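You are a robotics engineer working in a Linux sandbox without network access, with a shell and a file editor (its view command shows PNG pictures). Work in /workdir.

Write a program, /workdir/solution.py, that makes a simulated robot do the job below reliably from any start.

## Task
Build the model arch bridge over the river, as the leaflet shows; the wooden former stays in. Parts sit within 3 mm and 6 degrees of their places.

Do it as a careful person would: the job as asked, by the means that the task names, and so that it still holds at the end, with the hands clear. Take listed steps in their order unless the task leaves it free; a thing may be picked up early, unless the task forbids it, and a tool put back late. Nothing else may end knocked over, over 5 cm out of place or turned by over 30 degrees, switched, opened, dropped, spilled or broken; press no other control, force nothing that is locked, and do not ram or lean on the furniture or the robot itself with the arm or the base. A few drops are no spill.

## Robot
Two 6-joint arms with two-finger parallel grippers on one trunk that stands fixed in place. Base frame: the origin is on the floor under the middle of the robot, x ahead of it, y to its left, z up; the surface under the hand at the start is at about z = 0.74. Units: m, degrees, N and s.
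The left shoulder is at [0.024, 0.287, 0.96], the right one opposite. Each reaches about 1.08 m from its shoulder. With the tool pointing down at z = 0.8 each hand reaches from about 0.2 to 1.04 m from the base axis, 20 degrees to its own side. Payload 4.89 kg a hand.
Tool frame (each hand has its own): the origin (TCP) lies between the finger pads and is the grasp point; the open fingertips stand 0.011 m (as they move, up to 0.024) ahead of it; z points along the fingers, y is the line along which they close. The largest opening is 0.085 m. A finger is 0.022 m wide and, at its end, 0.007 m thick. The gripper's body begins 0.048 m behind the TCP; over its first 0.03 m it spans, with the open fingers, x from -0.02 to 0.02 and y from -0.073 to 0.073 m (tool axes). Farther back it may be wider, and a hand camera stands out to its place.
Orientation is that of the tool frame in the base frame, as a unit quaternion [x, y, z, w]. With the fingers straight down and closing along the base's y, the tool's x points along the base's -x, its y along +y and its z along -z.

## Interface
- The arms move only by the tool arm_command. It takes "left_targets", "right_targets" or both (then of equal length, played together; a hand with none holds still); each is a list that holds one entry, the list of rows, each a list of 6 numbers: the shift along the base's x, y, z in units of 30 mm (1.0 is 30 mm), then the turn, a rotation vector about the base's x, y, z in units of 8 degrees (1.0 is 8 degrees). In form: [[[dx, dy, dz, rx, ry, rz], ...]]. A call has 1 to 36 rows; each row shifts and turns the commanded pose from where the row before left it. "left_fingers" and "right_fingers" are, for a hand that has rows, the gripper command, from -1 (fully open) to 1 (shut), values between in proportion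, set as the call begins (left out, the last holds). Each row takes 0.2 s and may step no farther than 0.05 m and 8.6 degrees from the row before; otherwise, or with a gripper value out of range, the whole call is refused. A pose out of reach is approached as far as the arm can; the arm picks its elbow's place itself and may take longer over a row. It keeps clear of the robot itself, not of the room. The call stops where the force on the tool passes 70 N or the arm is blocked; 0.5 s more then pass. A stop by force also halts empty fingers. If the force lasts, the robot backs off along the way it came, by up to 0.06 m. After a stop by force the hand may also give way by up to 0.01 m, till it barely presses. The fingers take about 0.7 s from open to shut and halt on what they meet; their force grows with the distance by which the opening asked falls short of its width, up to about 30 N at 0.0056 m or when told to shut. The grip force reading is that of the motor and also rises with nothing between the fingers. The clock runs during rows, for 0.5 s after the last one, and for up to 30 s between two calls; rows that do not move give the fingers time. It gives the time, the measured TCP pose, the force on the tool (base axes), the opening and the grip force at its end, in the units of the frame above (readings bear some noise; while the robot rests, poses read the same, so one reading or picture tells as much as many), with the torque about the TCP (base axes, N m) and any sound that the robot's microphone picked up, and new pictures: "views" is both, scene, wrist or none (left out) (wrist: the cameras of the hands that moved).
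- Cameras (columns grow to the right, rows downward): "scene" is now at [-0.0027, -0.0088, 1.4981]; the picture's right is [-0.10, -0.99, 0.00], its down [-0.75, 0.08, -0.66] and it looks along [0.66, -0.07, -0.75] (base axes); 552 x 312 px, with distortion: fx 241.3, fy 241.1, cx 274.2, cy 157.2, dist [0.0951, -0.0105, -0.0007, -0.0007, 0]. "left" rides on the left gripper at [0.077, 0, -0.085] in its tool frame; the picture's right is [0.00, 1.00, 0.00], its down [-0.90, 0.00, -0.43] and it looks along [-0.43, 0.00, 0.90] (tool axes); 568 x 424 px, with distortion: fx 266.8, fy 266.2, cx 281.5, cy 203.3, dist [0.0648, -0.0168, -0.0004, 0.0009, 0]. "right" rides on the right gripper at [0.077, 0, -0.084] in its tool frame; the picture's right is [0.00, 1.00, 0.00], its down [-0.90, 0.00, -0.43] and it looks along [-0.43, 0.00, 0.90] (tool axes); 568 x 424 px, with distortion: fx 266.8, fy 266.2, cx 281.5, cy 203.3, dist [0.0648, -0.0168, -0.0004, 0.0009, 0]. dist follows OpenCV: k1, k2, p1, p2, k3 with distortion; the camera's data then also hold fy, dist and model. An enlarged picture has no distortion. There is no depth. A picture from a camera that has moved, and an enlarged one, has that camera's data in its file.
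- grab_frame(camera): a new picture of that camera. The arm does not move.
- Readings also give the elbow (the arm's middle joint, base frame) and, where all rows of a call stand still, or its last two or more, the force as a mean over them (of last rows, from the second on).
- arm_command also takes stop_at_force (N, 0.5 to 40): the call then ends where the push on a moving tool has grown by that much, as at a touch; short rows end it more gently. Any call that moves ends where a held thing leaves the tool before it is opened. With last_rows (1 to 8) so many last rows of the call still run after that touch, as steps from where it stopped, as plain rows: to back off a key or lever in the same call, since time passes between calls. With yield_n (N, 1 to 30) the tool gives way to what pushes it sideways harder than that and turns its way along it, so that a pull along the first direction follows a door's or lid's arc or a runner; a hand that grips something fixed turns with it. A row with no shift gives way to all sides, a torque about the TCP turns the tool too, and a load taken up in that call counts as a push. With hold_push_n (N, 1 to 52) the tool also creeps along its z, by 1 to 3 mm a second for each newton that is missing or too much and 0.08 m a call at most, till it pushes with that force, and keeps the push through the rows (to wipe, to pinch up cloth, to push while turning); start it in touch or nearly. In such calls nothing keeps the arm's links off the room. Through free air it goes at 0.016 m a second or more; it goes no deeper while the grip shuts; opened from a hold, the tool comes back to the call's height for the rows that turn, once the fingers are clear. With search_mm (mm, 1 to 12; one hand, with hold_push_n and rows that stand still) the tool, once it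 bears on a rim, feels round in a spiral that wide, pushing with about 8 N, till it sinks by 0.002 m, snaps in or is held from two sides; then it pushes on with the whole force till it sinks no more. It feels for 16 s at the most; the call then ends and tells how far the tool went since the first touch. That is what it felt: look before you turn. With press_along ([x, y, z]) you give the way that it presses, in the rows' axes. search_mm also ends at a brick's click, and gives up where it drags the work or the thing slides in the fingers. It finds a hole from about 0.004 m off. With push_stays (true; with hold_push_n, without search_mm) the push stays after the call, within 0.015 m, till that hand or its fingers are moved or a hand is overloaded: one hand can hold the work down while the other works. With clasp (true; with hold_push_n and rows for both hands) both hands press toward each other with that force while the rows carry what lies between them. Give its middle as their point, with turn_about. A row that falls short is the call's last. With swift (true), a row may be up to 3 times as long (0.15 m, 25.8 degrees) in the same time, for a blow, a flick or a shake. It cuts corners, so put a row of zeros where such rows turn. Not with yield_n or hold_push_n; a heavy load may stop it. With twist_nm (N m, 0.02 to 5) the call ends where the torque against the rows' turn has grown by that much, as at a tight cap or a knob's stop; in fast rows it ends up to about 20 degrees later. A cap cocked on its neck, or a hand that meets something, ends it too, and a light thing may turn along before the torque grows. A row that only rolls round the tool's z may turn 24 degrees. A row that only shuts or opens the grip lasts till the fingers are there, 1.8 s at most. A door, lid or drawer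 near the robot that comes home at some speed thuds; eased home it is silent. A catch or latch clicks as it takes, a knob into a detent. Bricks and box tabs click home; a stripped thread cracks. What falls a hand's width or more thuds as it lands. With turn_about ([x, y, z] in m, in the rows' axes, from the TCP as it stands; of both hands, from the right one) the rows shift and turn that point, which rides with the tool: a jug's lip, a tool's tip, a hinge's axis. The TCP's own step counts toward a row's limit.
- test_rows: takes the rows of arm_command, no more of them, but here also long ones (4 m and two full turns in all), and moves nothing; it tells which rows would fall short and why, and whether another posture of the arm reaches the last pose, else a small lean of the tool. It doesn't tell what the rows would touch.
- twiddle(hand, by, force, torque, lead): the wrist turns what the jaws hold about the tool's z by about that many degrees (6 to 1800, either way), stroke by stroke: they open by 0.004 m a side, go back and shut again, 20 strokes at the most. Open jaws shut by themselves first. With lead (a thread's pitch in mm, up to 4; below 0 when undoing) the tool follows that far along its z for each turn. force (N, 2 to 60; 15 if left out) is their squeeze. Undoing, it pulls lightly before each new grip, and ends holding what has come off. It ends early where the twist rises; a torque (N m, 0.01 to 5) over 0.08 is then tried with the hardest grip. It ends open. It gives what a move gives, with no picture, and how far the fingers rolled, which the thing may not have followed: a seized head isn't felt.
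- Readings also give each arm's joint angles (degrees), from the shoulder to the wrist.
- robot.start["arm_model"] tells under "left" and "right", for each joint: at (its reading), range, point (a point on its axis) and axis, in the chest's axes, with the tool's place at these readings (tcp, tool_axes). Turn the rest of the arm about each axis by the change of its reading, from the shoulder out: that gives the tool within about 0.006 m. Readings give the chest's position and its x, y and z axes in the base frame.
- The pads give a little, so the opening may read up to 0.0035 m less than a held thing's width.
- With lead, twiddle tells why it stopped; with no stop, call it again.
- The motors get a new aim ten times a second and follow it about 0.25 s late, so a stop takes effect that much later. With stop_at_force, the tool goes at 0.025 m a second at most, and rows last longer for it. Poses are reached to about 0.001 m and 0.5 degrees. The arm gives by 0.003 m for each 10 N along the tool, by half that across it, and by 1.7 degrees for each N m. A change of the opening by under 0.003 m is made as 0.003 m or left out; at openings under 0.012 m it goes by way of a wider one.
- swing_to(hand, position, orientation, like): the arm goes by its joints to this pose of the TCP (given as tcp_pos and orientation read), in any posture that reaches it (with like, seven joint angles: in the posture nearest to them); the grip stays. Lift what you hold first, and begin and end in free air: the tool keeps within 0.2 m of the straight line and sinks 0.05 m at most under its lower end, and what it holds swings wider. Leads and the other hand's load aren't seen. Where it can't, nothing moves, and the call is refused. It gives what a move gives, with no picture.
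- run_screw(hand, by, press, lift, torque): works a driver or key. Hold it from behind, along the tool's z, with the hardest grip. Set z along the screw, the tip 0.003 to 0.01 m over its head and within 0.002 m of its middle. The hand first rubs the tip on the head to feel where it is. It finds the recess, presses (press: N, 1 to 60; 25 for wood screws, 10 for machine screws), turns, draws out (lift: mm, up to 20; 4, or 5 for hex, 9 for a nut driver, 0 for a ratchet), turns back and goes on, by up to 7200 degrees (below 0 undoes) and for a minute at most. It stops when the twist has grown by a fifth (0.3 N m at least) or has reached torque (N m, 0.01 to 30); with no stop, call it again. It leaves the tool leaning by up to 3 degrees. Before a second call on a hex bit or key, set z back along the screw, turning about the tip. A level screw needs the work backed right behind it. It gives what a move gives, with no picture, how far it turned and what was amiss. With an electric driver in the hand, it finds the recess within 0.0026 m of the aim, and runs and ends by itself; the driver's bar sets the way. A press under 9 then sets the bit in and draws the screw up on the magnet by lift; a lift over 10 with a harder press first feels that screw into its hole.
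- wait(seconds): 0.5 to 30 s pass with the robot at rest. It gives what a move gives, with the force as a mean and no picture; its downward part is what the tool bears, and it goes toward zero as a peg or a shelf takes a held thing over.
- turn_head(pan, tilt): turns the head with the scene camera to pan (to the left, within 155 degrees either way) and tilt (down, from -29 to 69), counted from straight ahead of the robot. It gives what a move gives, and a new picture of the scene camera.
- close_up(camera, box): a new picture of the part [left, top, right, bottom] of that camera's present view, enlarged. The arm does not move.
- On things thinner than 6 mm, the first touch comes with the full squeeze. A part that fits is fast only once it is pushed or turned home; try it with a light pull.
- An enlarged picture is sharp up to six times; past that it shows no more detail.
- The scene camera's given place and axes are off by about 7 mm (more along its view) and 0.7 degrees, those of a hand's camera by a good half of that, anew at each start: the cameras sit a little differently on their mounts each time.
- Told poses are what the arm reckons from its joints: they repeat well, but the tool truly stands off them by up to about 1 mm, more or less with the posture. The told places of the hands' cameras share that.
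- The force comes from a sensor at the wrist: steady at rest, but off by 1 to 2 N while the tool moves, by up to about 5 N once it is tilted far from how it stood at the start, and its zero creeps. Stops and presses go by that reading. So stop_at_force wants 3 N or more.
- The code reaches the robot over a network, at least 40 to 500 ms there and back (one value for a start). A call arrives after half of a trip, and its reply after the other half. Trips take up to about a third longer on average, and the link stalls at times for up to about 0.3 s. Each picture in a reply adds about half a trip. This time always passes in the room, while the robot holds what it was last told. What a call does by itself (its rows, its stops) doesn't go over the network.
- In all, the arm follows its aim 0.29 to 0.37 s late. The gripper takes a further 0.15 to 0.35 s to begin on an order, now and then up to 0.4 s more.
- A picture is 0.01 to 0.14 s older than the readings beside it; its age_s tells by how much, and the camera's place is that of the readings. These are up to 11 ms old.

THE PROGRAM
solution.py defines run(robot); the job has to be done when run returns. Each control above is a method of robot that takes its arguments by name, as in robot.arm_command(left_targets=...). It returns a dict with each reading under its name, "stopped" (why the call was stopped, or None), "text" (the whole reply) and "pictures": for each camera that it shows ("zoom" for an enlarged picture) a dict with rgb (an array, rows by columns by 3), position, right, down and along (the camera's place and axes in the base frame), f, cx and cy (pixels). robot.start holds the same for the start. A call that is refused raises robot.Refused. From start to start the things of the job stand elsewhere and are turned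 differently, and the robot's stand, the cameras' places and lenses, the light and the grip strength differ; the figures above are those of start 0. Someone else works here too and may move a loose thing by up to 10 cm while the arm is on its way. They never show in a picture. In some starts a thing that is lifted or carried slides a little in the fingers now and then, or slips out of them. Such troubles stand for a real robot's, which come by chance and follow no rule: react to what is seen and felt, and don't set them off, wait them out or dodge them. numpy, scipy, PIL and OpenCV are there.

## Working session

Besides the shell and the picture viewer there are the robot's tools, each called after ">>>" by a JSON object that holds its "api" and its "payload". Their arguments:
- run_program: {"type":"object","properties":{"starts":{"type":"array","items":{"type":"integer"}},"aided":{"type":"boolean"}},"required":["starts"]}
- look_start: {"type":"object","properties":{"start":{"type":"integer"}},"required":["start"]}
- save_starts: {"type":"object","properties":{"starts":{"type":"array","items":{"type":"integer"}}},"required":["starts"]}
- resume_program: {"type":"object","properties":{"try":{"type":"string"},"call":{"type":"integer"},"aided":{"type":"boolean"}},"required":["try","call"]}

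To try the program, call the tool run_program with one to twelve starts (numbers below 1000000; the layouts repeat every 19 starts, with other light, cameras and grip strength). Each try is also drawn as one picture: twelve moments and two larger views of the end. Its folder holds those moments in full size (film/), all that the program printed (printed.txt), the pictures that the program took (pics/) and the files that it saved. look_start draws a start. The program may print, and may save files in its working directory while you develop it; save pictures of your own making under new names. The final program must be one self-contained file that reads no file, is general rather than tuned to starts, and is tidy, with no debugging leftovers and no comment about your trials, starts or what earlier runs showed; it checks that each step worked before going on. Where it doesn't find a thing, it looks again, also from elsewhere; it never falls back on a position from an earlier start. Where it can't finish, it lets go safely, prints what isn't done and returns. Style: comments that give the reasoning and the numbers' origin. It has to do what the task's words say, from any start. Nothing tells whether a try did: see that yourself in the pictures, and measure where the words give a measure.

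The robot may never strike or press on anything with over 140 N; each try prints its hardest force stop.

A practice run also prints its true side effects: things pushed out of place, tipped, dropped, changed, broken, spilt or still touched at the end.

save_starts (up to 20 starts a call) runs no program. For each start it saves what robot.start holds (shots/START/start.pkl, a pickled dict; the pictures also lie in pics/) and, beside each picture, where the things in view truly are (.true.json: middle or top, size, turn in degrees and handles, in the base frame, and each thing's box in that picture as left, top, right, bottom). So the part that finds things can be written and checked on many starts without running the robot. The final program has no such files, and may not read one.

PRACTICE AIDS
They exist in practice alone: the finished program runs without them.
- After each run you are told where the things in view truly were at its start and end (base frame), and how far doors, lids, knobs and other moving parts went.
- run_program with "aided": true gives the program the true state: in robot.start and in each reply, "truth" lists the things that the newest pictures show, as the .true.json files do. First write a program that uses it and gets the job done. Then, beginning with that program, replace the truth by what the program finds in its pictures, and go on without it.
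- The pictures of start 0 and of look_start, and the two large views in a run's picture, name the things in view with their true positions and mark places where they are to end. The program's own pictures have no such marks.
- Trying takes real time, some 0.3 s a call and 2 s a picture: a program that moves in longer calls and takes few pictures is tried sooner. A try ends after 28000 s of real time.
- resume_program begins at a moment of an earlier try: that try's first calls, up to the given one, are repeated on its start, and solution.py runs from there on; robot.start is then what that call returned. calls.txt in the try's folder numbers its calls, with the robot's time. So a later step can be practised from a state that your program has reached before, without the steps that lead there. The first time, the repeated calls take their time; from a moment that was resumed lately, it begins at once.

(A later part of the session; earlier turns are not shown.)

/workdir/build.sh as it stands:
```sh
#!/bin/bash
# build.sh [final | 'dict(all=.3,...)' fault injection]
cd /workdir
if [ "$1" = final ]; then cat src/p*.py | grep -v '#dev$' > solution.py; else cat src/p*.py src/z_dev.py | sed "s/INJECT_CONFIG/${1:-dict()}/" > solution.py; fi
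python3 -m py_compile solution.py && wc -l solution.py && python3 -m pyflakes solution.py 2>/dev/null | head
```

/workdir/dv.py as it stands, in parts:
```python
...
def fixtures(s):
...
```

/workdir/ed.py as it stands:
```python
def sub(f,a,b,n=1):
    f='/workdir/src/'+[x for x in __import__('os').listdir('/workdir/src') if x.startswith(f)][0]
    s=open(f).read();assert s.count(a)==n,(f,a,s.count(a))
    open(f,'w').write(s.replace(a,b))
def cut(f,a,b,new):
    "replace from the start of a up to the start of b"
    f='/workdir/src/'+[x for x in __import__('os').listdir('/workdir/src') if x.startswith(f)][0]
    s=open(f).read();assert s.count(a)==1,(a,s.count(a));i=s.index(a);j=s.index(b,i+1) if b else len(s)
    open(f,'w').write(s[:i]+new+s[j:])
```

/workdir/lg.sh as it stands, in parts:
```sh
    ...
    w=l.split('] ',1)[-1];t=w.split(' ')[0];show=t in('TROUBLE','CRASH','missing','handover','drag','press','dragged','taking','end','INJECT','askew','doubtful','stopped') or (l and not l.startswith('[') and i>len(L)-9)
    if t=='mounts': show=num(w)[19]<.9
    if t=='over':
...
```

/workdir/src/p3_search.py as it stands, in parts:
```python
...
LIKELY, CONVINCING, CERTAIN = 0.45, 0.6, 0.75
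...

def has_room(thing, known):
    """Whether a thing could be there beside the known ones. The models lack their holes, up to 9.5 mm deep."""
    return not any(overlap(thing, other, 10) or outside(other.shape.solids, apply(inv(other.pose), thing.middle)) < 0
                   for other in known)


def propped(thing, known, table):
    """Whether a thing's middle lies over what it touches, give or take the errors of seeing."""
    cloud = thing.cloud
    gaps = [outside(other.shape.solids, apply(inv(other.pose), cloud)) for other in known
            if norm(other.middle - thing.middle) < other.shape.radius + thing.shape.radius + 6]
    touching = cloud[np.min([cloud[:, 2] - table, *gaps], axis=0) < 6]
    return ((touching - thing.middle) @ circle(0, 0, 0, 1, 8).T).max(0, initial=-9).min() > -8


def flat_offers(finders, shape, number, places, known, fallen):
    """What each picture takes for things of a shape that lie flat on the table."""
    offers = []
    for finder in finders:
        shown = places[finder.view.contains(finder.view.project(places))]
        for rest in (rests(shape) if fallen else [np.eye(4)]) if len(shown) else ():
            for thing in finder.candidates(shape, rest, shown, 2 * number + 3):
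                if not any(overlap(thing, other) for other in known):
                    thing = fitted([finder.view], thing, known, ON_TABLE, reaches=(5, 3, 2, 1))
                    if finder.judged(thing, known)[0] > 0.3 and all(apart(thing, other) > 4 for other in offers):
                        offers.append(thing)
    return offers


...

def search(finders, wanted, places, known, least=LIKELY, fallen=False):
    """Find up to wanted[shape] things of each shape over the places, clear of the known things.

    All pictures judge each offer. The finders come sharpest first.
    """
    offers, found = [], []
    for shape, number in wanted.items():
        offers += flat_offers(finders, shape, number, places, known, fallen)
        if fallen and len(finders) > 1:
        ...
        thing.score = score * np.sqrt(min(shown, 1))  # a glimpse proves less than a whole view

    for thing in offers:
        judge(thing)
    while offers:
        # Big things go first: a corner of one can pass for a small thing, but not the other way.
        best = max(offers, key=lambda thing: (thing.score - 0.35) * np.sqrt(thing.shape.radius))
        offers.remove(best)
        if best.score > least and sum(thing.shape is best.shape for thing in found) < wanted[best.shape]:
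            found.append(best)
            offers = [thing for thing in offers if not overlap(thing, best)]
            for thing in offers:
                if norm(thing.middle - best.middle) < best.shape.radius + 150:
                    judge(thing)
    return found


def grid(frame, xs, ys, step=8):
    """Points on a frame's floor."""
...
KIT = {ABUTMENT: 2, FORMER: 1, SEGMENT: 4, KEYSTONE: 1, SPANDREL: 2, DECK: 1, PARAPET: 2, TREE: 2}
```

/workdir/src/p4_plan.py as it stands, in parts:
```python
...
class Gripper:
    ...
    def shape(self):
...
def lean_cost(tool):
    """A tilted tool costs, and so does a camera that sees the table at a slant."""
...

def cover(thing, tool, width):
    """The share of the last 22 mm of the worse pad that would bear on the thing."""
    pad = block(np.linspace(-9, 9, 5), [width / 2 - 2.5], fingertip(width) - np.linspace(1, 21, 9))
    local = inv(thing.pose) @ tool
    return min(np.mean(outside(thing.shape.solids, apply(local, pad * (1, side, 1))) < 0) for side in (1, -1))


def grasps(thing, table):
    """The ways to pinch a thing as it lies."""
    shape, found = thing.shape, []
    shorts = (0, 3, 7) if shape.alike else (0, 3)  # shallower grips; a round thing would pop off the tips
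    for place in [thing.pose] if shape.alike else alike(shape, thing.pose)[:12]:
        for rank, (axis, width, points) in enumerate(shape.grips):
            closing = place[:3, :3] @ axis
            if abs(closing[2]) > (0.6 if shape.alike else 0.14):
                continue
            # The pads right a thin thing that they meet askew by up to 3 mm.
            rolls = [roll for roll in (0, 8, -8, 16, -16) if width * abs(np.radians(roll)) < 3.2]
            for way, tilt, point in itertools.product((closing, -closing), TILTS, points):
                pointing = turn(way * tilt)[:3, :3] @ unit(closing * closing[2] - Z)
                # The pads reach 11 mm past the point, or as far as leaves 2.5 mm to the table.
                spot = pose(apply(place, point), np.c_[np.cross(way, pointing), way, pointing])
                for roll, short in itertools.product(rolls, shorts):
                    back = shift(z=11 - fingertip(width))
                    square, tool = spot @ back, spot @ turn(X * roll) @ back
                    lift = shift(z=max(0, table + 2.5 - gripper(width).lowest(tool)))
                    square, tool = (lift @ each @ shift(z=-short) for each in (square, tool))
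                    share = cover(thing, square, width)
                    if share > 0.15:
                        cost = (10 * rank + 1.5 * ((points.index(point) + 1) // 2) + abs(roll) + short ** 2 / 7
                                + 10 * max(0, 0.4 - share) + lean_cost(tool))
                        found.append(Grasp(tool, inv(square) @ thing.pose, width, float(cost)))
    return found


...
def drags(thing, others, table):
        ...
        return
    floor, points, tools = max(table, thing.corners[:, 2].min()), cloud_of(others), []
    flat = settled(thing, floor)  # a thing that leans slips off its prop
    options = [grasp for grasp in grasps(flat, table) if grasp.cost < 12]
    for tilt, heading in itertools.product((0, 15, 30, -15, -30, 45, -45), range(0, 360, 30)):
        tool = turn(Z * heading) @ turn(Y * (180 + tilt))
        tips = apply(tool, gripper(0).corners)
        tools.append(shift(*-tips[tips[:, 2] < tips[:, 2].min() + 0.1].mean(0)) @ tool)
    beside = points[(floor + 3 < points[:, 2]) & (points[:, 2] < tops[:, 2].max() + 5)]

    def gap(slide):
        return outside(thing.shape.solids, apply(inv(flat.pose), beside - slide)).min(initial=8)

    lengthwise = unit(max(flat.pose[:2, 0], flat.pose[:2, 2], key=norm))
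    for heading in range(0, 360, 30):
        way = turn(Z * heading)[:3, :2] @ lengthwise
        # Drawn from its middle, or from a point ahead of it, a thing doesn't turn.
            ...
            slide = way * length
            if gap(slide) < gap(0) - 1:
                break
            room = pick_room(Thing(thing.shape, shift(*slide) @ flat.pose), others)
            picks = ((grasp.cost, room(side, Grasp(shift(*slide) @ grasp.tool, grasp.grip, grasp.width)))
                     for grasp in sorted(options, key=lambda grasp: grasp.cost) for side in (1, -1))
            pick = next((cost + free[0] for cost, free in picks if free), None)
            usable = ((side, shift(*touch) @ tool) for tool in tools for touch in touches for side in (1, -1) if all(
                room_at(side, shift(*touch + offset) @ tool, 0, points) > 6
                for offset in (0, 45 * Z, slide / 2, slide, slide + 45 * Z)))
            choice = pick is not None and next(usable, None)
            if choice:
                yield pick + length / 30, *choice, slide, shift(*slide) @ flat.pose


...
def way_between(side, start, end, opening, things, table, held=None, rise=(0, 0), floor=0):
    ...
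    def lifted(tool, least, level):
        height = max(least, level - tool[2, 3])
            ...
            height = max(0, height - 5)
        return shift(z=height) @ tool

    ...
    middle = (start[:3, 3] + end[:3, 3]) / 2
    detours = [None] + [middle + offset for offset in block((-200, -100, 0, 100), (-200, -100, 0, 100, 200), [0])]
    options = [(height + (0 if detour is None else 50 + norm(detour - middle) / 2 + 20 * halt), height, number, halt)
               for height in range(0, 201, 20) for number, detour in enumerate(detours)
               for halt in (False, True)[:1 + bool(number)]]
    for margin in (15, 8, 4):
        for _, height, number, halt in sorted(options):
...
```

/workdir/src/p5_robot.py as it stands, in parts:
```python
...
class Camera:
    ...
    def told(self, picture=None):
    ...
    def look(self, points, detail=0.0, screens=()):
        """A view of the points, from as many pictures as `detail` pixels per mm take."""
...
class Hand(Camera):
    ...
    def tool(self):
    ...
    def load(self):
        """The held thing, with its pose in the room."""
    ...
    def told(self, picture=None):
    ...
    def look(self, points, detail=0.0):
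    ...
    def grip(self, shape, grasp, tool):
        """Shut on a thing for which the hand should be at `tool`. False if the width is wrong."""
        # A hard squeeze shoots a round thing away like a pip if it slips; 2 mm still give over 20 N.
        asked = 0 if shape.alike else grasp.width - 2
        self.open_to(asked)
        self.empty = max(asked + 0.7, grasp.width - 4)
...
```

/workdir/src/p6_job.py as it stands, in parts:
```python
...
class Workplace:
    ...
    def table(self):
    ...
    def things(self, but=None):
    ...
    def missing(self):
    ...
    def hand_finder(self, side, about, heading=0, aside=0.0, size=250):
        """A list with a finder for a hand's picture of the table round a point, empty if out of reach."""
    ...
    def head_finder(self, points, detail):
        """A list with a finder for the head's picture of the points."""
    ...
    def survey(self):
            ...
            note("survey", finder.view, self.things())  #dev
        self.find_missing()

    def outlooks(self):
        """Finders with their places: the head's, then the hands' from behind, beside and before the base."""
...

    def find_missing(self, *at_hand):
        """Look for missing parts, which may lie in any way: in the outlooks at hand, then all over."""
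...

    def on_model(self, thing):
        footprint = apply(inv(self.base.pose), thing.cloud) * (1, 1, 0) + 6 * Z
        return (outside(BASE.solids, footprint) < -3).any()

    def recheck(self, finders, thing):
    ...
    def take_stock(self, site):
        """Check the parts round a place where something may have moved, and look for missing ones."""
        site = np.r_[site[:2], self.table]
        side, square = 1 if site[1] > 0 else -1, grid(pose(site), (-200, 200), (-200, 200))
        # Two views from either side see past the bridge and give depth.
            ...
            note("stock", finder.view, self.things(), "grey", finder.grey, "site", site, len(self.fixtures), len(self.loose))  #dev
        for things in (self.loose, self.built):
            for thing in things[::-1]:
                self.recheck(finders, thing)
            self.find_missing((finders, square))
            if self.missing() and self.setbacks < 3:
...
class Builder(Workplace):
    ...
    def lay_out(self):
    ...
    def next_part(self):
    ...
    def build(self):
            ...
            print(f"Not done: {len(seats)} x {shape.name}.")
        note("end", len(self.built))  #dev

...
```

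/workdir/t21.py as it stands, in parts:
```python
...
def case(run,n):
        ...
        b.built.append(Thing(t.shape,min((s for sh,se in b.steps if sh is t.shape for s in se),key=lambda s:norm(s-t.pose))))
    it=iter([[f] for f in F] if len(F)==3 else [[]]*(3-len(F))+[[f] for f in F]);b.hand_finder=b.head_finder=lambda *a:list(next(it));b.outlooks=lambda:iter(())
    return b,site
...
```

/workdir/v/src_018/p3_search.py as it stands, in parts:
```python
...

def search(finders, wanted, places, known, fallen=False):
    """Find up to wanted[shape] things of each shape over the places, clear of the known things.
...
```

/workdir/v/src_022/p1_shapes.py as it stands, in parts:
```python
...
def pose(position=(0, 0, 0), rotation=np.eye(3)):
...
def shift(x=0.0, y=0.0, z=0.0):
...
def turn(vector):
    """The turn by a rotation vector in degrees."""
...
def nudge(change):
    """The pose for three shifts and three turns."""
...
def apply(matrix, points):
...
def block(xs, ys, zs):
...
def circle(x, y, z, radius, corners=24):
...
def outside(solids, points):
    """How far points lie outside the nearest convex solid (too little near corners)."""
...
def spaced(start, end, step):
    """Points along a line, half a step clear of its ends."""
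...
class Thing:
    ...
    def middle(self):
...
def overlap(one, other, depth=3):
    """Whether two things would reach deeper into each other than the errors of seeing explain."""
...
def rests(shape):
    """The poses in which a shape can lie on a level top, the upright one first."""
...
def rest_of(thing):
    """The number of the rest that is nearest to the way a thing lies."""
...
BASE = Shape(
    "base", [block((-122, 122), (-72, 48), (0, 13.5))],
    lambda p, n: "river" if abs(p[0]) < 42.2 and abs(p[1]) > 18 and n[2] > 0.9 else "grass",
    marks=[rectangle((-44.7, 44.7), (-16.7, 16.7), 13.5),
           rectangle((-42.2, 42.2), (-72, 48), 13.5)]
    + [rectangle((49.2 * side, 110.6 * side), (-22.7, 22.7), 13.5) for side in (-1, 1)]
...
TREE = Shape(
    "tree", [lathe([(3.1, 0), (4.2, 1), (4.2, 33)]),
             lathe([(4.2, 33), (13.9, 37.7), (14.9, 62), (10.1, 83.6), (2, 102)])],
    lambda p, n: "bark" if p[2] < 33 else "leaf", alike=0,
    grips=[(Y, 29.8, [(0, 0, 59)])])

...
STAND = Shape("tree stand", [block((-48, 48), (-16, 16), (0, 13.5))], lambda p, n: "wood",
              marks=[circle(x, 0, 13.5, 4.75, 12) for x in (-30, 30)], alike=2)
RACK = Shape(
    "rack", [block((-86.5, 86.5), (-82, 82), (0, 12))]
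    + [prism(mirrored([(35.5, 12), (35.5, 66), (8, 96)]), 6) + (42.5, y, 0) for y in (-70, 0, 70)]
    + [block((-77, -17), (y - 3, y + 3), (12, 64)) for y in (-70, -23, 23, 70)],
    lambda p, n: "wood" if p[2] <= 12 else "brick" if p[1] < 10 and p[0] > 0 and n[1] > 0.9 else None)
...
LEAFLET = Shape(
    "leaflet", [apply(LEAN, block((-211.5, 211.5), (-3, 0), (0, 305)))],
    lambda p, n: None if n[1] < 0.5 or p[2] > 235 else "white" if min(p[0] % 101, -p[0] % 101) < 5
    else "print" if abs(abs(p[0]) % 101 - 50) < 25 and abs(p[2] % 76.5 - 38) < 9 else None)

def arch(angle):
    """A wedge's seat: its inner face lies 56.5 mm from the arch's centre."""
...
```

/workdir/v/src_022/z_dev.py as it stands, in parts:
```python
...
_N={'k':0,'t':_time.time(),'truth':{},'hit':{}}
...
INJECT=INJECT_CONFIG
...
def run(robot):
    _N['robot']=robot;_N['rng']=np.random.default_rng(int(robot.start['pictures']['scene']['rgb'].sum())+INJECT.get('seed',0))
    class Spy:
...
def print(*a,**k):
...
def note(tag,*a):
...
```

View /workdir/v/o.png

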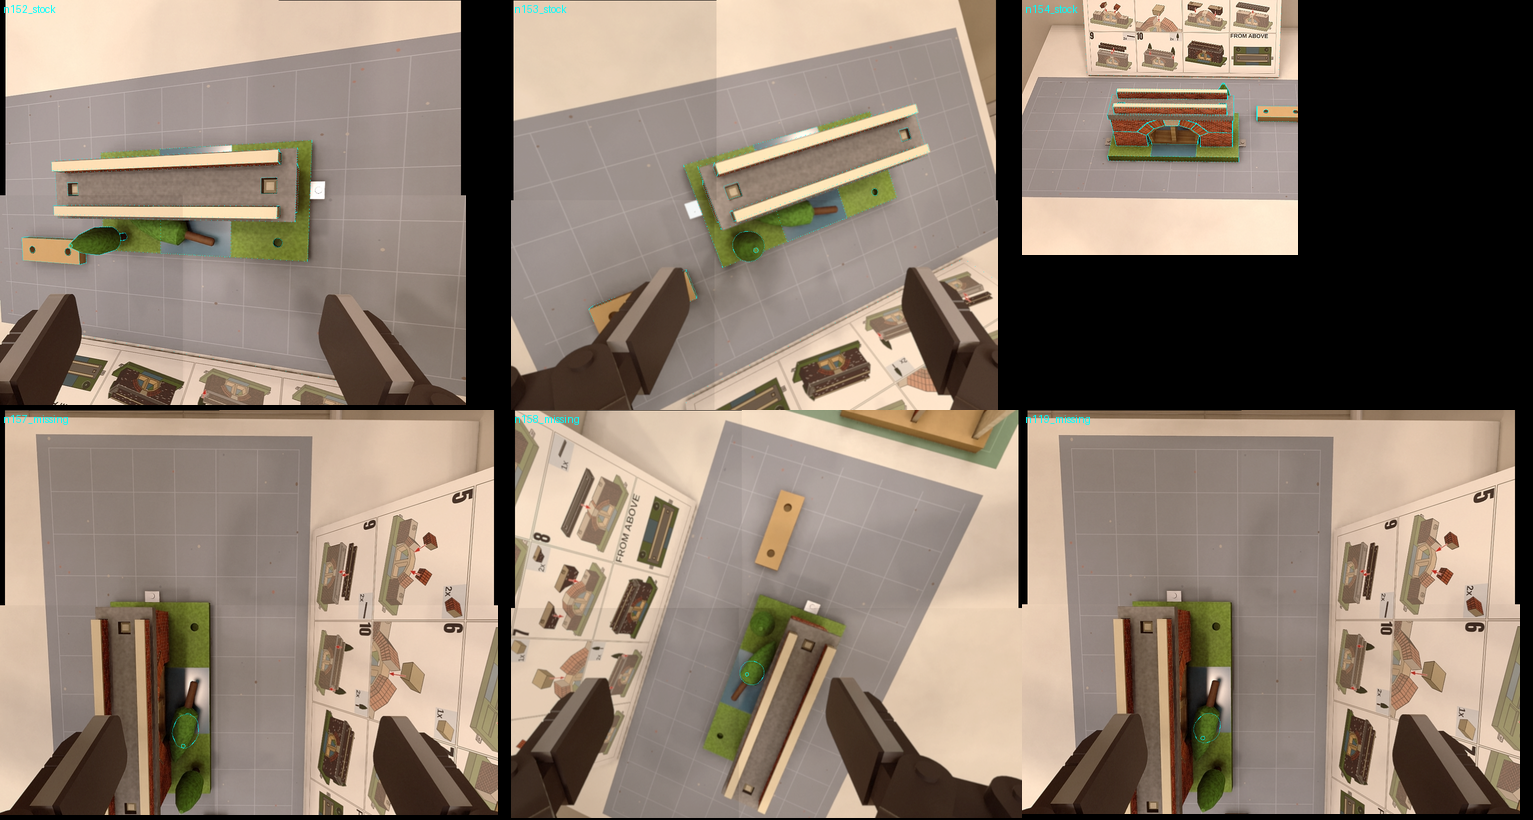

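```bash
cd /workdir
python3 - <<'E'
from ed import *
cut('p6','    def find_missing(self','    def on_model(','''    def close_outlook(self, site, size):
        """Finders for the table round a site, and its places. Views from either side see past the bridge."""
        site = np.r_[site[:2], self.table]
        side, square = 1 if site[1] > 0 else -1, grid(pose(site), (-size, size), (-size, size))
        finders = self.hand_finder(side, site, 0, -0.35 * side, size)
        finders += self.hand_finder(-side, site, 0, 0.35 * side, size)
        finders += self.head_finder(np.vstack([square, square + 110 * Z]), 1.1)
        for finder in finders:  #dev
            note("stock", finder.view, self.things(), "grey", finder.grey, "site", site, len(self.fixtures), len(self.loose))  #dev
        return finders, square

    def sightings(self, finders, places):
        """What the finders take for missing parts, which may lie in any way; less so where that has misled."""
        found = search(finders, self.missing(), places, self.things(), fallen=True)
        note("missing", finders[0].view, found, [rest_of(thing) for thing in found])  #dev
        for thing in found:
            if thing.score < CERTAIN:
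                thing.score -= 0.04 * sum(other.shape is thing.shape and norm(other.middle - thing.middle) < 35
                                          for other in self.mistaken)
        return found

    def find_missing(self, least, *at_hand):
        """Look for missing parts, in the outlooks at hand and then all over."""
        doubtful, sites = [], []
        for outlook in itertools.chain(at_hand, self.outlooks()) if self.missing() else ():
            for thing in self.sightings(*outlook):
                (self.loose if thing.score >= CERTAIN else doubtful).append(thing)
            if not self.missing():
                return
        # Since nothing better has turned up, the best of the weak likenesses get a closer look.
        for thing in sorted(doubtful, key=lambda thing: -thing.score):
            if thing.shape in self.missing() and all(norm(thing.middle - site) > 70 for site in sites):
                sites.append(thing.middle)
        found = [thing for site in sites[:3] for thing in self.sightings(*self.close_outlook(site, 130))]
        for thing in sorted(found, key=lambda thing: -thing.score):
            if thing.score > least and thing.shape in self.missing() and has_room(thing, self.things()):
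                self.loose.append(thing)
                note("doubtful", thing.shape.name, thing.score, thing.middle)  #dev

''')
cut('p6','''        site = np.r_[site[:2], self.table]
        side, square = 1 if site[1] > 0 else -1, grid(pose(site), (-200''','''        for things in (self.loose, self.built):''','''        finders, square = self.close_outlook(site, 200)
''')
sub('p6','self.find_missing((finders, square))','self.find_missing(CONVINCING, (finders, square))')
sub('p6','''#dev
        self.find_missing()
''','''#dev
        self.find_missing(CONVINCING)
''')
sub('p6','''            self.find_missing()
''','''            self.find_missing(LIKELY)
''')
sub('p3','def search(finders, wanted, places, known, least=LIKELY, fallen=False):','def search(finders, wanted, places, known, fallen=False):')
sub('p3','best.score > least and','best.score > LIKELY and')
cut('p3','def has_room(','def propped(','''def has_room(thing, known):
    """Whether a thing could be there beside the known ones. The models lack their holes, up to 9.5 mm deep."""
    for other in known:
        local = apply(inv(other.pose), np.vstack([thing.middle, thing.corners]))
        if overlap(thing, other, 10) or outside(other.shape.solids, local[0]) < 0:
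            return False
        # The base is too thin for that test: nothing reaches through it, or under the table.
        if other.shape is BASE and (local[:, 2] < np.where(over_base(local, -4), 1, -6)).any():
            return False
    return True


''')
sub('p1','''def arch(angle):''','''def over_base(points, margin):
    """Which points in the base's frame lie over it, with that much added all round."""
    return outside(BASE.solids, points * (1, 1, 0) + 6 * Z).clip(-6) < margin


def arch(angle):''')
sub('p1','''outside(BASE.solids, points * (1, 1, 0) + 6 * Z).clip(-6) < margin''','''outside(BASE.solids, points * (1, 1, 0) + BASE.middle * Z) < margin''')
sub('p6','''        footprint = apply(inv(self.base.pose), thing.cloud) * (1, 1, 0) + 6 * Z
        return (outside(BASE.solids, footprint) < -3).any()
''','''        return over_base(apply(inv(self.base.pose), thing.cloud), -3).any()
''')
# trunk grip
sub('p1','grips=[(Y, 29.8, [(0, 0, 59)])])','grips=[(Y, 29.8, [(0, 0, 59)]), (Y, 8.4, [(0, 0, 19), (0, 0, 10)])])')
sub('p4','''    shorts = (0, 3, 7) if shape.alike else (0, 3)  # shallower grips; a round thing would pop off the tips
''','')
sub('p4','''            if abs(closing[2]) > (0.6 if shape.alike else 0.14):
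                continue
''','''            if abs(closing[2]) > 0.6:
                continue
            shorts = (0, 3) if bulges(shape, width) else (0, 3, 7)  # shallower grips
''')
sub('p4','''def cover(thing, tool, width):''','''def bulges(shape, width):
    """Whether a grip is on a tree's crown, which can pop out of the fingers like a pip."""
    return shape is TREE and width > 20


def cover(thing, tool, width):''')
sub('p4','''            rolls = [roll for roll in (0, 8, -8, 16, -16) if width * abs(np.radians(roll)) < 3.2]
''','''            rolls = [roll for roll in (0, 8, -8, 16, -16) if width * abs(np.radians(roll)) < 3.2 * bool(shape.alike) or not roll]
''')
sub('p4','''            rolls = [roll for roll in (0, 8, -8, 16, -16) if width * abs(np.radians(roll)) < 3.2 * bool(shape.alike) or not roll]
''','''            rolls = [0] + [roll for roll in (8, -8, 16, -16) if shape.alike and width * np.radians(abs(roll)) < 3.2]
''')
sub('p4','''                                + 10 * max(0, 0.4 - share) + lean_cost(tool))''','''                                + 10 * max(0, 0.4 - share) + lean_cost(tool) + 15 * abs(closing[2]) * (not shape.alike))''')
sub('p5','''        # A hard squeeze shoots a round thing away like a pip if it slips; 2 mm still give over 20 N.
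        asked = 0 if shape.alike else grasp.width - 2
''','''        # A hard squeeze would shoot a crown far away if it slips; 2 mm still give over 20 N.
        asked = grasp.width - 2 if bulges(shape, grasp.width) else 0
''')
# ways
sub('p4','''    detours = [None] + [middle + offset for offset in block((-200, -100, 0, 100), (-200, -100, 0, 100, 200), [0])]
    options = [(height + (0 if detour is None else 50 + norm(detour - middle) / 2 + 20 * halt), height, number, halt)
               for height in range(0, 201, 20) for number, detour in enumerate(detours)
               for halt in (False, True)[:1 + bool(number)]]
''','''    detours = [None, *middle + block((-200, -100, 0, 100), (-200, -100, 0, 100, 200), [0])]
    costs = [0] + [50 + norm(detour - middle) / 2 for detour in detours[1:]]
    for base in (thing for thing in things if held and thing.shape is BASE):
        # What slips onto the model knocks parts out and is hard to get at, so each mm over it costs.
        detours += [end[:3, 3] + offset for offset in circle(0, 0, 0, 90, 8)]
        costs += [50] * 8
        source, goal = (apply(tool, held.middle) for tool in (start, end))
        for number, detour in enumerate(detours):
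            corner = goal if detour is None else detour + goal - end[:3, 3]
            track = np.vstack([spaced(source, corner, 10), spaced(corner, goal, 10)])
            costs[number] += 10 * over_base(apply(inv(base.pose), track), 25).sum()
    options = [(height + cost + 20 * halt, height, number, halt) for height in range(0, 201, 20)
               for number, cost in enumerate(costs) for halt in (False, True)[:1 + bool(number)]]
''')
E
sed -i 's/b.outlooks=lambda:iter(())/b.outlooks=lambda:iter(());_c=b.close_outlook(site,200);b.close_outlook=lambda s,z:(_c[0],grid(pose(np.r_[s[:2],b.table]),(-z,z),(-z,z)))/' t21.py; ./build.sh; P=1 python3 t21.py 023_start55:152 023_start55:96 2>&1 | cut -c1-300; grep -A3 "^\[333 " runs/023_start55/log.txt | cut -c1-220; grep "^\[33[0-9] " runs/023_start55/log.txt | cut -c1-200
```

```text
2292 solution.py
023_start55:152 13s new: unbuilt: missing: tree no tree is to be seen 0s
023_start55:96 14s new: unbuilt: missing: tree no tree is to be seen 0s
[333 922s 1478r] shut 29.60 29.80 [ 0.6 -0.7  2.7] [ 0.48 -0.01  0.35 -0.14  0.03 -0.02]
[334 930s 1485r] stopped left stopped in row 35 (left hand): the held thing left the tool; the comma [ 0.  -0.2 -0.1] [769.14 175.7  895.59] 27.60
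[334 930s 1485r] TROUBLE the tree is no longer in the fingers
[348 962s 1513r] stock #96 grey [118.53 106.63 102.08] site [766.63 175.8  740.18] 4 0
[330 913s 1473r] confirm #95 0.90 1.00 [-0.69  0.02  1.3 ]
[333 922s 1478r] shut 29.60 29.80 [ 0.6 -0.7  2.7] [ 0.48 -0.01  0.35 -0.14  0.03 -0.02]
[334 930s 1485r] stopped left stopped in row 35 (left hand): the held thing left the tool; the comma [ 0.  -0.2 -0.1] [769.14 175.7  895.59] 27.60
[334 930s 1485r] TROUBLE the tree is no longer in the fingers
```

```bash
cd /workdir && cat > t33.py <<'E'
from t21 import *
b,site=case('023_start55',152)
b.outlooks=lambda:iter([b.close_outlook(site,200)])
b.find_missing(LIKELY);t=b.loose[0];print(t.score,t.middle.round(1),rest_of(t),t.pose[:3,2].round(2))
def plan():
    t0=time.time();b.carry=lambda m:print('carry',m.side,round(m.cost),m.goal[:3,3].round(),m.goal[2,2].round(2),'w',m.grasp.width,m.opening,m.grasp.tool[:3,2].round(2),m.grasp.tool[:3,1].round(2),end='');b.drag=lambda t,s,tool,sl,p:print('drag',s,tool[:3,3].round(),tool[:3,2].round(2),sl.round(),end='')
    try: b.next_part()
    except Trouble as e: print(e,end='')
    print(f' {time.time()-t0:.0f}s',flush=True)
plan()
R=rests(TREE)[1]
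for dx in (0,150):
  for t in [b.base]+b.fixtures[1:]+b.built: t.pose[0,3]+=dx
  for seats in [s for _,s in b.steps]:
    for s in seats:
        if not any(t.pose is s for t in b.built): s[0,3]+=dx
  for x,y,yaw in ((10,-38,0),(10,-38,180),(40,-45,15),(30,-50,-20),(30,-75,90),(30,-88,0),(0,38,0)):
    ax=R[:3,2];p=turn(Z*(yaw-np.degrees(np.arctan2(ax[1],ax[0]))))@R;t=Thing(TREE,b.base.pose@shift(x,y,13.5 if abs(y)<80 else 0)@p,.8);b.loose=[t];print(dx,x,y,yaw,end=' ');plan()
E
timeout 570 python3 t33.py 2>&1 | cut -c1-200
```

```text
0.5243580540991897 [746.1  89.5 793.9] 0 [-0.05 -0.08  1.  ]
drag 1 [748.  86. 871.] [ 0.26 -0.   -0.97] [19.  6.  0.] 106s
0 10 -38 0 no tree can be brought to its seat 130s
0 10 -38 180 no tree can be brought to its seat 132s
0 40 -45 15 carry 1 43 [525. 208. 752.] 0.04 w 8.4 17.4 [-0.4   0.03 -0.92] [-0.89 -0.25  0.38] 26s
0 30 -50 -20 drag 1 [769. 186. 801.] [ 0.  0. -1.] [34. 94.  0.] 110s
0 30 -75 90 carry 1 15 [458. 160. 752.] 0.04 w 29.8 43.8 [ 0.    0.13 -0.99] [-0.01 -0.99 -0.13] 14s
```

```bash
cd /workdir && python3 - <<'E'
from ed import *
sub('p4','if abs(closing[2]) > 0.6:','if abs(closing[2]) > (0.6 if shape.alike else 0.72):')
cut('p3','def has_room(','def propped(','''def has_room(thing, known):
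    """Whether a thing could be there beside the known ones. The models lack their holes, up to 9.5 mm deep."""
    for other in known:
        local = apply(inv(other.pose), np.vstack([thing.middle, thing.corners]))
        if overlap(thing, other, 10) or outside(other.shape.solids, local[0]) < 0:
            return False
        if other.shape is BASE:  # too thin for that test, so each corner has to stay over its floor
            holes = norm(np.c_[abs(local[:, 0]) - 92, local[:, 1] + 54], axis=1) < 9
            floor = np.select([holes, ~over_base(local, -4), abs(local[:, 1]) < 26], [4, 0, 8], 13.5)
            if (local[:, 2] < floor - 5).any():
                return False
    return True


''')
sub('p3','''    """What each picture takes for things of a shape that lie flat on the table."""
    offers = []
''','''    """What each picture takes for things of a shape that lie flat on the table or the base."""
    offers = []
    for base in (thing for thing in known if fallen and thing.shape is BASE):
        places = places + 13.5 * Z * over_base(apply(inv(base.pose), places), 0)[:, None]
''')
E
./build.sh; sed -i 's/^  for x,y,yaw in .*/  for x,y,yaw in ((10,-38,0),(10,-38,180)) if dx==0 else ((40,-45,15),(30,-88,0)):/' t33.py; timeout 570 python3 t33.py 2>&1 | cut -c1-200
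```

```text
2296 solution.py
0.5906206638371743 [748.8  96.7 768. ] 1 [-0.24 -0.97  0.04]
carry 1 44 [486.  52. 752.] 0.04 w 8.4 17.4 [-0.4  -0.04 -0.92] [ 0.89 -0.24 -0.38] 31s
0 10 -38 0 no tree can be brought to its seat 138s
0 10 -38 180 no tree can be brought to its seat 151s
150 40 -45 15 no tree can be brought to its seat 77s
150 30 -88 0 drag 1 [944. 188. 787.] [ 0.  0. -1.] [  0. 100.   0.] 20s
```

```bash
cd /workdir && python3 - <<'E'
from ed import *
sub('p4','''    beside = points[(floor''','''    tools += [tool @ shift(x=x) for tool in tools[:12] for x in (-8, 8)]  # near a wall, a tip's edge will do
    beside = points[(floor''')
sub('p4','''shift(*touch + offset) @ tool, 0, points) > 6''','''shift(*touch + offset) @ tool, 0, points) > 4.5''')
E
cat >> src/z_dev.py <<'E'
if INJECT.get('resume'):
    import re as _re,glob as _glob
    _init=Builder.__init__
    def _i(self,robot):
        R,n=INJECT['resume'];d='/workdir/runs/'+R;st=dict(_N['robot'].wait(seconds=.5));st['pictures']={c:_N['robot'].grab_frame(camera=c)['pictures'][c] for c in('scene','left','right')}
        robot.start=st;_init(self,robot);SH={s.name:s for s in list(KIT)+[BASE,STAND,RACK,LEAFLET]}
        P=[_pickle.load(open(f'{d}/n{k:03d}_stock.pkl','rb')) for k in range(n,n+3)];T=[Thing(SH[a],b) for a,b in P[0]['things']];site,nf,nl=P[0]['extra'][3:6]
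        v=np.array([float(x) for x in _re.search(r'mounts \[(.*?)\]',open(d+'/log.txt').read()).group(1).split()])
        for h,m in((self.hands[1],v[:6]),(self.hands[-1],v[6:12])): h.mount,h.offset=nudge(m),h.side*v[16:];h.aim=h.tool
        s=1 if site[1]>0 else -1
        for c,p in zip((self.hands[s],self.hands[-s],self.head),P): c.grey=p['extra'][1]
        self.head.mount=inv(self.head.told())@P[2]['camera']
        self.base=T[0];self.fixtures=T[:nf];self.loose=T[nf:nf+nl];self.lay_out();self.preparations=[];self.sites=[site]
        for t in T[nf+nl:]: self.built.append(Thing(t.shape,min((s for sh,se in self.steps if sh is t.shape for s in se),key=lambda s:norm(s-t.pose))))
    Builder.__init__=_i
E
sed -i "s/_N\['rng'\]=np.random.default_rng(int(robot.start\['pictures'\]\['scene'\]\['rgb'\].sum())+/_N['rng']=np.random.default_rng((0 if INJECT.get('resume') else int(robot.start['pictures']['scene']['rgb'].sum()))+/" src/z_dev.py
./build.sh 'dict(resume=("023_start55",96))'; sed -i 's/^  for x,y,yaw in .*/  for x,y,yaw in () if dx==0 else ((40,-45,15),(30,-54,0),(30,-54,180)):/' t33.py; timeout 570 python3 t33.py 2>&1 | cut -c1-200; sed -n 333,336p runs/023_start55/calls.txt
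```

```text
2312 solution.py
0.5906206638371743 [748.8  96.7 768. ] 1 [-0.24 -0.97  0.04]
carry 1 44 [486.  52. 752.] 0.04 w 8.4 17.4 [-0.4  -0.04 -0.92] [ 0.89 -0.24 -0.38] 32s
150 40 -45 15 drag 1 [909. 159. 806.] [ 0.  0. -1.] [21. 77.  0.] 74s
150 30 -54 0 drag 1 [910. 149. 806.] [ 0.  0. -1.] [  0. 100.   0.] 93s
150 30 -54 180 drag 1 [910. 151. 806.] [ 0.  0. -1.] [  0. 100.   0.] 96s
333 921.6 s arm_command
334 929.6 s arm_command
335 935.0 s arm_command
336 935.3 s close_up
```

>>> {"api": "resume_program", "payload": {"try": "023_start55", "call": 334, "aided": true}}

```text
start 55: the program ran to its end; ended at 1710 s after 274 calls; force stops 0; side effects: none; picture: runs/024_start55/film.png
truly, at the start (base frame, m): brick abutment middle [0.617, 0.293, 0.765], turned 90.0 degrees; curved brick spandrel middle [0.685, 0.332, 0.763], turned 84.0 degrees; brick abutment middle [0.62, -0.114, 0.765], turned -110.0 degrees; curved brick spandrel middle [0.698, -0.08, 0.763], turned 92.0 degrees; wooden arch former middle [0.824, 0.329, 0.77], turned 157.0 degrees; brick arch segment middle [0.585, 0.184, 0.749], turned -152.0 degrees; brick arch segment middle [0.469, -0.106, 0.749], turned -170.0 degrees; brick arch segment middle [0.496, 0.269, 0.749], turned -28.0 degrees; brick arch segment middle [0.615, 0.012, 0.749], turned 3.0 degrees; keystone middle [0.624, 0.116, 0.749], turned -172.0 degrees; road deck middle [0.835, 0.109, 0.746], turned -89.0 degrees; parapet wall middle [0.695, 0.416, 0.751], turned 4.0 degrees; parapet wall middle [0.763, -0.214, 0.751], turned 1.0 degrees; model poplar tree middle [0.841, -0.045, 0.791], turned 71.0 degrees; model poplar tree middle [0.829, -0.144, 0.791], turned 41.0 degrees; brick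 gable middle [0.68, -0.283, 0.79], turned -90.0 degrees
truly, at the end (base frame, m): brick abutment middle [0.706, 0.2, 0.773], turned 90.0 degrees; curved brick spandrel middle [0.706, 0.189, 0.815], turned 90.0 degrees; brick abutment middle [0.705, 0.04, 0.773], turned -90.0 degrees; curved brick spandrel middle [0.705, 0.052, 0.815], turned -90.0 degrees; wooden arch former middle [0.706, 0.12, 0.78], turned 90.0 degrees; brick arch segment middle [0.705, 0.072, 0.797], turned -90.0 degrees; brick arch segment middle [0.707, 0.147, 0.813], turned -90.0 degrees; brick arch segment middle [0.705, 0.093, 0.813], turned -90.0 degrees; brick arch segment middle [0.706, 0.168, 0.797], turned -90.0 degrees; keystone middle [0.706, 0.12, 0.819], turned -90.0 degrees; road deck middle [0.704, 0.12, 0.834], turned -90.0 degrees; parapet wall middle [0.724, 0.12, 0.846], turned -90.0 degrees; parapet wall middle [0.684, 0.121, 0.846], turned 90.0 degrees; model poplar tree middle [0.759, 0.028, 0.795], turned 27.0 degrees; model poplar tree middle [0.76, 0.212, 0.795], turned -129.0 degrees; door panel middle [0.611, -0.373, 0.775], turned -90.0 degrees
```

```bash
cd /workdir && python3 tr.py 024; W=170 ./lg.sh 024; grep "\] \(shut\|over \|seat\|confirm\)" runs/024_start55/log.txt | cut -c1-130 | sed 's/  */ /g' | head -14
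```

```text
024_start55 ab0.5 ab0.7 sp1.3 sp0.7 fo0.5 se0.5 se1.0 se1.5 se0.6 ke0.5 de1.6 wa1.6 wa2.0 tr0.5/1 tr0.7
== 024_start55
14/662 missing #4 tree 0.58 [749 97 768]; [1]
18/670 missing #5 []
23/685 missing #6 tree 0.49 [757 107 803]; [0]
29/705 missing #7 tree 0.56 [748 96 771]; [1]
35/724 missing #8 []
42/744 missing #9 []
49/762 missing #10 []
55/779 missing #11 []
69/815 missing #15 tree 0.60 [749 97 768]; [1]
73/822 missing #16 []
78/835 missing #17 []
84/856 missing #18 tree 0.51 [748 95 773]; [1]
90/875 missing #19 []
97/895 missing #20 []
104/914 missing #21 []
110/930 missing #22 []
124/966 missing #26 tree 0.58 [749 97 768]; [1]
124/966 doubtful tree 0.58 [748 96 767]
124/1002 move tree left [748 96 767] 1 44 to [536 59 752 ] [-0.42 -0.1 -0.9 ] [-0.02 0.24 -0.97] 17 22
136/1041 over #28 [-0.67 0.34 3.99 0.37 3.2 -0.01] 0.93
157/1090 move tree right [506 99 754] 1 17 to [505 140 740] [0.44 -0.68 -0.58] [-0.55 0. -0.83] 43 43
165/1116 stopped right stopped in row 23 (right hand): the held thing left the tool; the comm [0.2 0.2 -0.3] [513 133 828] 28
165/1116 TROUBLE the tree is no longer in the fingers
185/1151 missing #38 tree 0.72 [459 92 754]; [1]
189/1158 missing #39 tree 0.75 [459 92 754]; [1]
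189/1160 recheck parapet True 0.77 1.87 0.82 5.19 2.59 False
221/1267 move tree right [459 91 754] 1 18 to [485 60 740] [0.31 -0.47 -0.82] [-0.78 -0.21 -0.59] 43 43
270/1367 end 15
[129 1326s 1025r] confirm #27 0.68 0.95 [-0.78 0.29 -0.31]
[132 1333s 1029r] shut 8.80 8.40 [-0.5 -0.5 0.4] [ 0.25 0.34 0.83 -0.07 -0.07 0.04]
[136 1342s 1041r] over #28 [-0.67 0.34 3.99 0.37 3.2 -0.01] 0.93
[138 1350s 1047r] seat [ 0.72 -0.48 -0.72 0.15 -0.05 -0.12] [-0.4 -0.2 6. ]
[143 1357s 1052r] confirm #30 0.69 0.97 [ 0.7 -0.18 0.3 ]
[161 1414s 1107r] confirm #34 0.67 0.95 [-0.18 -0.1 -0.01]
[164 1420s 1111r] shut 29.60 29.80 [-0.8 -0.9 -1.1] [ 0.11 -0.13 -0.38 -0.35 -0.02 0.18]
[191 1510s 1200r] confirm #40 0.97 0.99 [1.09 0.81 0.85]
[194 1516s 1204r] shut 8.30 8.50 [-0.2 0.7 0.4] [-0.61 0.15 0.67 -0. -0.06 0.1 ]
[197 1524s 1214r] over #41 [ 0.71 -0.1 0.87 0.65 -0.67 0.25] 0.93
[199 1531s 1223r] seat [-0.12 0.81 0.03 0.13 -0.24 -0.17] [-0.6 -1. 5.4]
[226 1603s 1281r] confirm #48 0.51 0.99 [ 1.18 -0.01 -0.02]
[229 1610s 1284r] shut 29.10 29.80 [-0.7 0.1 -0.9] [-0.32 0.21 -0.8 -0.09 0.05 0.16]
[232 1618s 1293r] over #49 [-0.18 -0.89 -0.71 0.22 -0.07 0.21] 0.95
```

```bash
cd /workdir && python3 - <<'E'
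import glob,re,collections
tot=collections.Counter();sl=collections.Counter()
for d in sorted(glob.glob('runs/0*')):
    try: L=open(d+'/log.txt').read().split('\n')
    except: continue
    r=int(d[5:8]);name=None;ev=[];n=0
    if r<13 or r==21: continue
    for i,l in enumerate(L):
        m=re.search(r'\] (move|handover) (\w+)',l)
        if m: name=m.group(2)
        if '] shut' in l:
            n+=1;key=(name if name!='tree' else 'tree'+('G' if r>21 else 'H'));tot[key]+=1
        if 'stopped' in l and 'held thing left' in l and not 'shut' in L[i+1]:
            sl[key]+=1;ev.append(f"{name[:4]}@{re.search(r'row (\d+)',l).group(1)}")
    if ev and r>=19: print(d[5:],n,*ev)
print({k:(sl[k],tot[k]) for k in tot})
E
for s in 50 52 53 56; do W=110 ./lg.sh 023_start$s | grep -v "missing\|INJECT\|no longer" | head -12; done
```

```text
019_start36 20 abut@13 span@6
020_start37 25 form@7 tree@6
020_start38 24 span@10 span@5 tree@29 tree@13
022_start43 27 arch@19
022_start44 28 arch@27 deck@32 para@4 tree@17
022_start46 21 form@9 form@5 span@5 tree@5
022_start47 22 abut@8
022_start48 16 tree@5
023_start50 20 form@6
023_start53 21 deck@16
023_start55 16 tree@35
024_start55 5 tree@23
{'abutment': (4, 93), 'former': (8, 57), 'arch': (4, 190), 'keystone': (0, 57), 'spandrel': (5, 113), 'deck': (3, 56), 'parapet': (1, 106), 'treeH': (4, 94), 'treeG': (5, 38)}
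== 023_start50
94/824 stopped left stopped in row 6 (left hand): the held thing left the tool; the comman [0.3 0.6 0.2] [903 
202/1070 recheck parapet False 0.49 3.00 0.68 6.28 4.81 False
202/1086 move arch segment left [579 -2.34 748 ] 3 18 to [575 50 755] [0.01 -0.56 -0.83] [0.83 0. -0.56] 57 57
217/1128 move arch segment left [582 49 752 ] 1 4.45 to [805 92 804] [-0.56 0. -0.83] [0. 0.34 -0.94] 57 57
284/1299 move deck left [939 69 745] 0 16 to [805 70 827 ] [-0. -0.29 -0.96] [-0. -0.29 -0.96] 61 69
303/1410 confirm #84 0.40 0.63 [1.96 -1.78 0.8 ]
303/1410 TROUBLE the parapet isn't where it was thought to be
318/1559 move parapet left [885 58 750] 0 41 to [525 130 739] [-0.14 -0.14 -0.98] [-0.07 0.12 -0.99] 22 22
331/1616 stopped left stopped in row 25 (left hand): the force on the tool changed by as muc [-0.2 0. 0.5] [57
331/1616 seat [0.63 -0.65 0.59 -0.22 0.02 -0.04] [0.2 0.1 1. ]
353/1703 drag parapet left [731 102 770] [0. 0. -1.] [-29 0.58 0. ]
== 023_start52
51/757 TROUBLE the abutment lies a little elsewhere
92/838 recheck arch segment False 0.87 3.00 0.68 3.78 3.21 False
92/839 recheck spandrel False 0.69 1.14 0.64 4.92 4.54 False
92/841 recheck parapet False 0.82 3.00 0.67 4.01 2.06 False
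102/893 stopped left stopped in row 22 (left hand): the force on the tool changed by as muc [-0.3 -1.9 0. ] [8
102/893 seat [-0.09 -0.64 4.65 -0.14 -0.3 -0.15] [-0.3 -1.1 2.1]
191/1106 TROUBLE the arch segment lies a little elsewhere
220/1185 over #60 [-1.14 0.94 -1.89 -0.06 -8.23 -0.04] 0.75
233/1226 TROUBLE the spandrel lies a little elsewhere
266/1335 drag deck right [996 -114 778] [0.25 0.43 -0.87] [-17 10 0. ]
271/1349 press [-0.9 -0.1 3.2] [-0.24 0.46 -0.35 0.06 -0.26 0.15]
== 023_start53
228/1193 confirm #65 0.05 0.04 [1.05 3.91 -2.77]
228/1193 TROUBLE the spandrel isn't where it was thought to be
246/1252 recheck arch segment True 0.75 1.00 0.83 3.51 2.83 False
246/1255 move spandrel left [706 -48 815] 0 7.77 to [446 -0.44 741] [0. -0. -1.] [0. 0. -1.] 57 57
256/1303 stopped left stopped in row 25 (left hand): the force on the tool changed by as muc [0.5 0.2 0.8] [43
277/1337 recheck arch segment False 0.80 2.68 0.65 3.50 3.02 False
316/1439 stopped right stopped in row 16 (right hand): the held thing left the tool; the comm [0.5 0. 0.4] [70
376/1729 handover parapet right [521 -14 745] [466 -25 803] [60 -11 22] [0. 0. 32]
389/1781 taking #105 1.00 [-1.47 0. 1.18 0.09 -0.25 0.18]
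424/1899 placed #113 0.93 11 [-5.41 0.63 -0.15] [-0.88 -6.32 1.24]
424/1899 TROUBLE the tree doesn't look right in its seat
== 023_start56
122/897 confirm #35 0.00 0.32 [1.33 0.18 9. ]
122/897 TROUBLE the arch segment isn't where it was thought to be
308/1460 move tree right [988 -137 791] 0 7.87 to [644 -99 740] [0.35 0.2 -0.91] [0.35 0.2 -0.91] 43 43
365/1632 end 15
```

```bash
cd /workdir && ./build.sh && ls -t v/*.txt *.txt | head -8; (OMP_NUM_THREADS=1 python3 t21.py $(head -33 v/cases.txt) > v/ra.txt 2>&1 &  OMP_NUM_THREADS=1 python3 t21.py $(tail -n +34 v/cases.txt) > v/rb.txt 2>&1; wait); cat v/ra.txt v/rb.txt | wc -l
```

```text
2312 solution.py
v/r2.txt
v/r1.txt
v/b.txt
v/a.txt
v/lg.txt
v/cases.txt
v/c.txt
o1.txt
65
```

```bash
cd /workdir && wc -l v/a.txt v/b.txt v/c.txt | head -3; python3 - <<'E'
import re
def rd(*fs):
    d={}
    for f in fs:
        for l in open(f):
            k=l.split(' ')[0]
            if ':' in k: d[k]=l.strip()
    return d
old=rd('v/c.txt','v/a.txt','v/b.txt');new=rd('v/ra.txt','v/rb.txt')
def sig(l):
    l=l.split('missing:');m=re.match(r'((?: \w+)*)',l[1]).group(1).split(' carry')[0].split(' drag')[0].split(' hand')[0].split(' no ')[0]
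    return sorted(re.findall(r'([a-z ]+) [\d.]+ \[[^\]]*\] (r\d+)',l[0].replace('new:',';'))),l[0].split('unbuilt:')[1].strip(),re.sub(r' \d+s','',m).strip()
for k,l in new.items():
    s=re.sub(r' +',' ',l)
    if k in old:
        if sig(old[k])!=sig(l): print('OLD',re.sub(r' +',' ',old[k])[:170]);print('NEW',s[:170])
    elif sig(l)[2] or any(float(x)<.7 for x in re.findall(r' (0\.\d\d) \[',l)): print('ONLY',s[:170])
print(len(old),len(new))
E
```

```text
    5 v/a.txt
   32 v/b.txt
  160 v/c.txt
OLD 016_start25:98 41s new: deck 0.90 [667. 102. 792.] r0; arch segm 0.93 [770. 43. 813.] r0; keystone 0.90 [891. 94. 749.] r3; unbuilt: arch s arch s keysto missing: arch s
NEW 016_start25:98 50s new: deck 0.90 [667. 102. 792.] r0; arch segm 0.93 [770. 43. 813.] r0; keystone 0.90 [891. 94. 749.] r3; arch segm 0.74 [802. 99. 763.] r0; unbuilt: ar
OLD 016_start25:127 26s new: arch segm 0.85 [770. 43. 813.] r0; keystone 0.92 [890. 96. 749.] r3; unbuilt: arch s arch s keysto missing: arch s
NEW 016_start25:127 33s new: arch segm 0.85 [770. 43. 813.] r0; keystone 0.92 [890. 96. 749.] r3; arch segm 0.72 [802. 99. 763.] r0; unbuilt: arch s arch s keysto missing:
ONLY 017_start30:43 13s new: unbuilt: missing: abutme
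37 65
```

```bash
cd /workdir && sed -i 's/note("end", len(self.built))  #dev/note("end", len(self.built), __import__("resource").getrusage(0).ru_maxrss \/\/ 1024)  #dev/' src/p6_job.py && cp -r src v/src_025 && sed -i "s/if t=='mounts'/if t=='stopped': show='force on' not in w\n    if t=='mounts'/" lg.sh && ./build.sh 'dict(all=.1,tree=.35,most=2,at=(.3,.95),seed=8)'
```

```text
2312 solution.py
```

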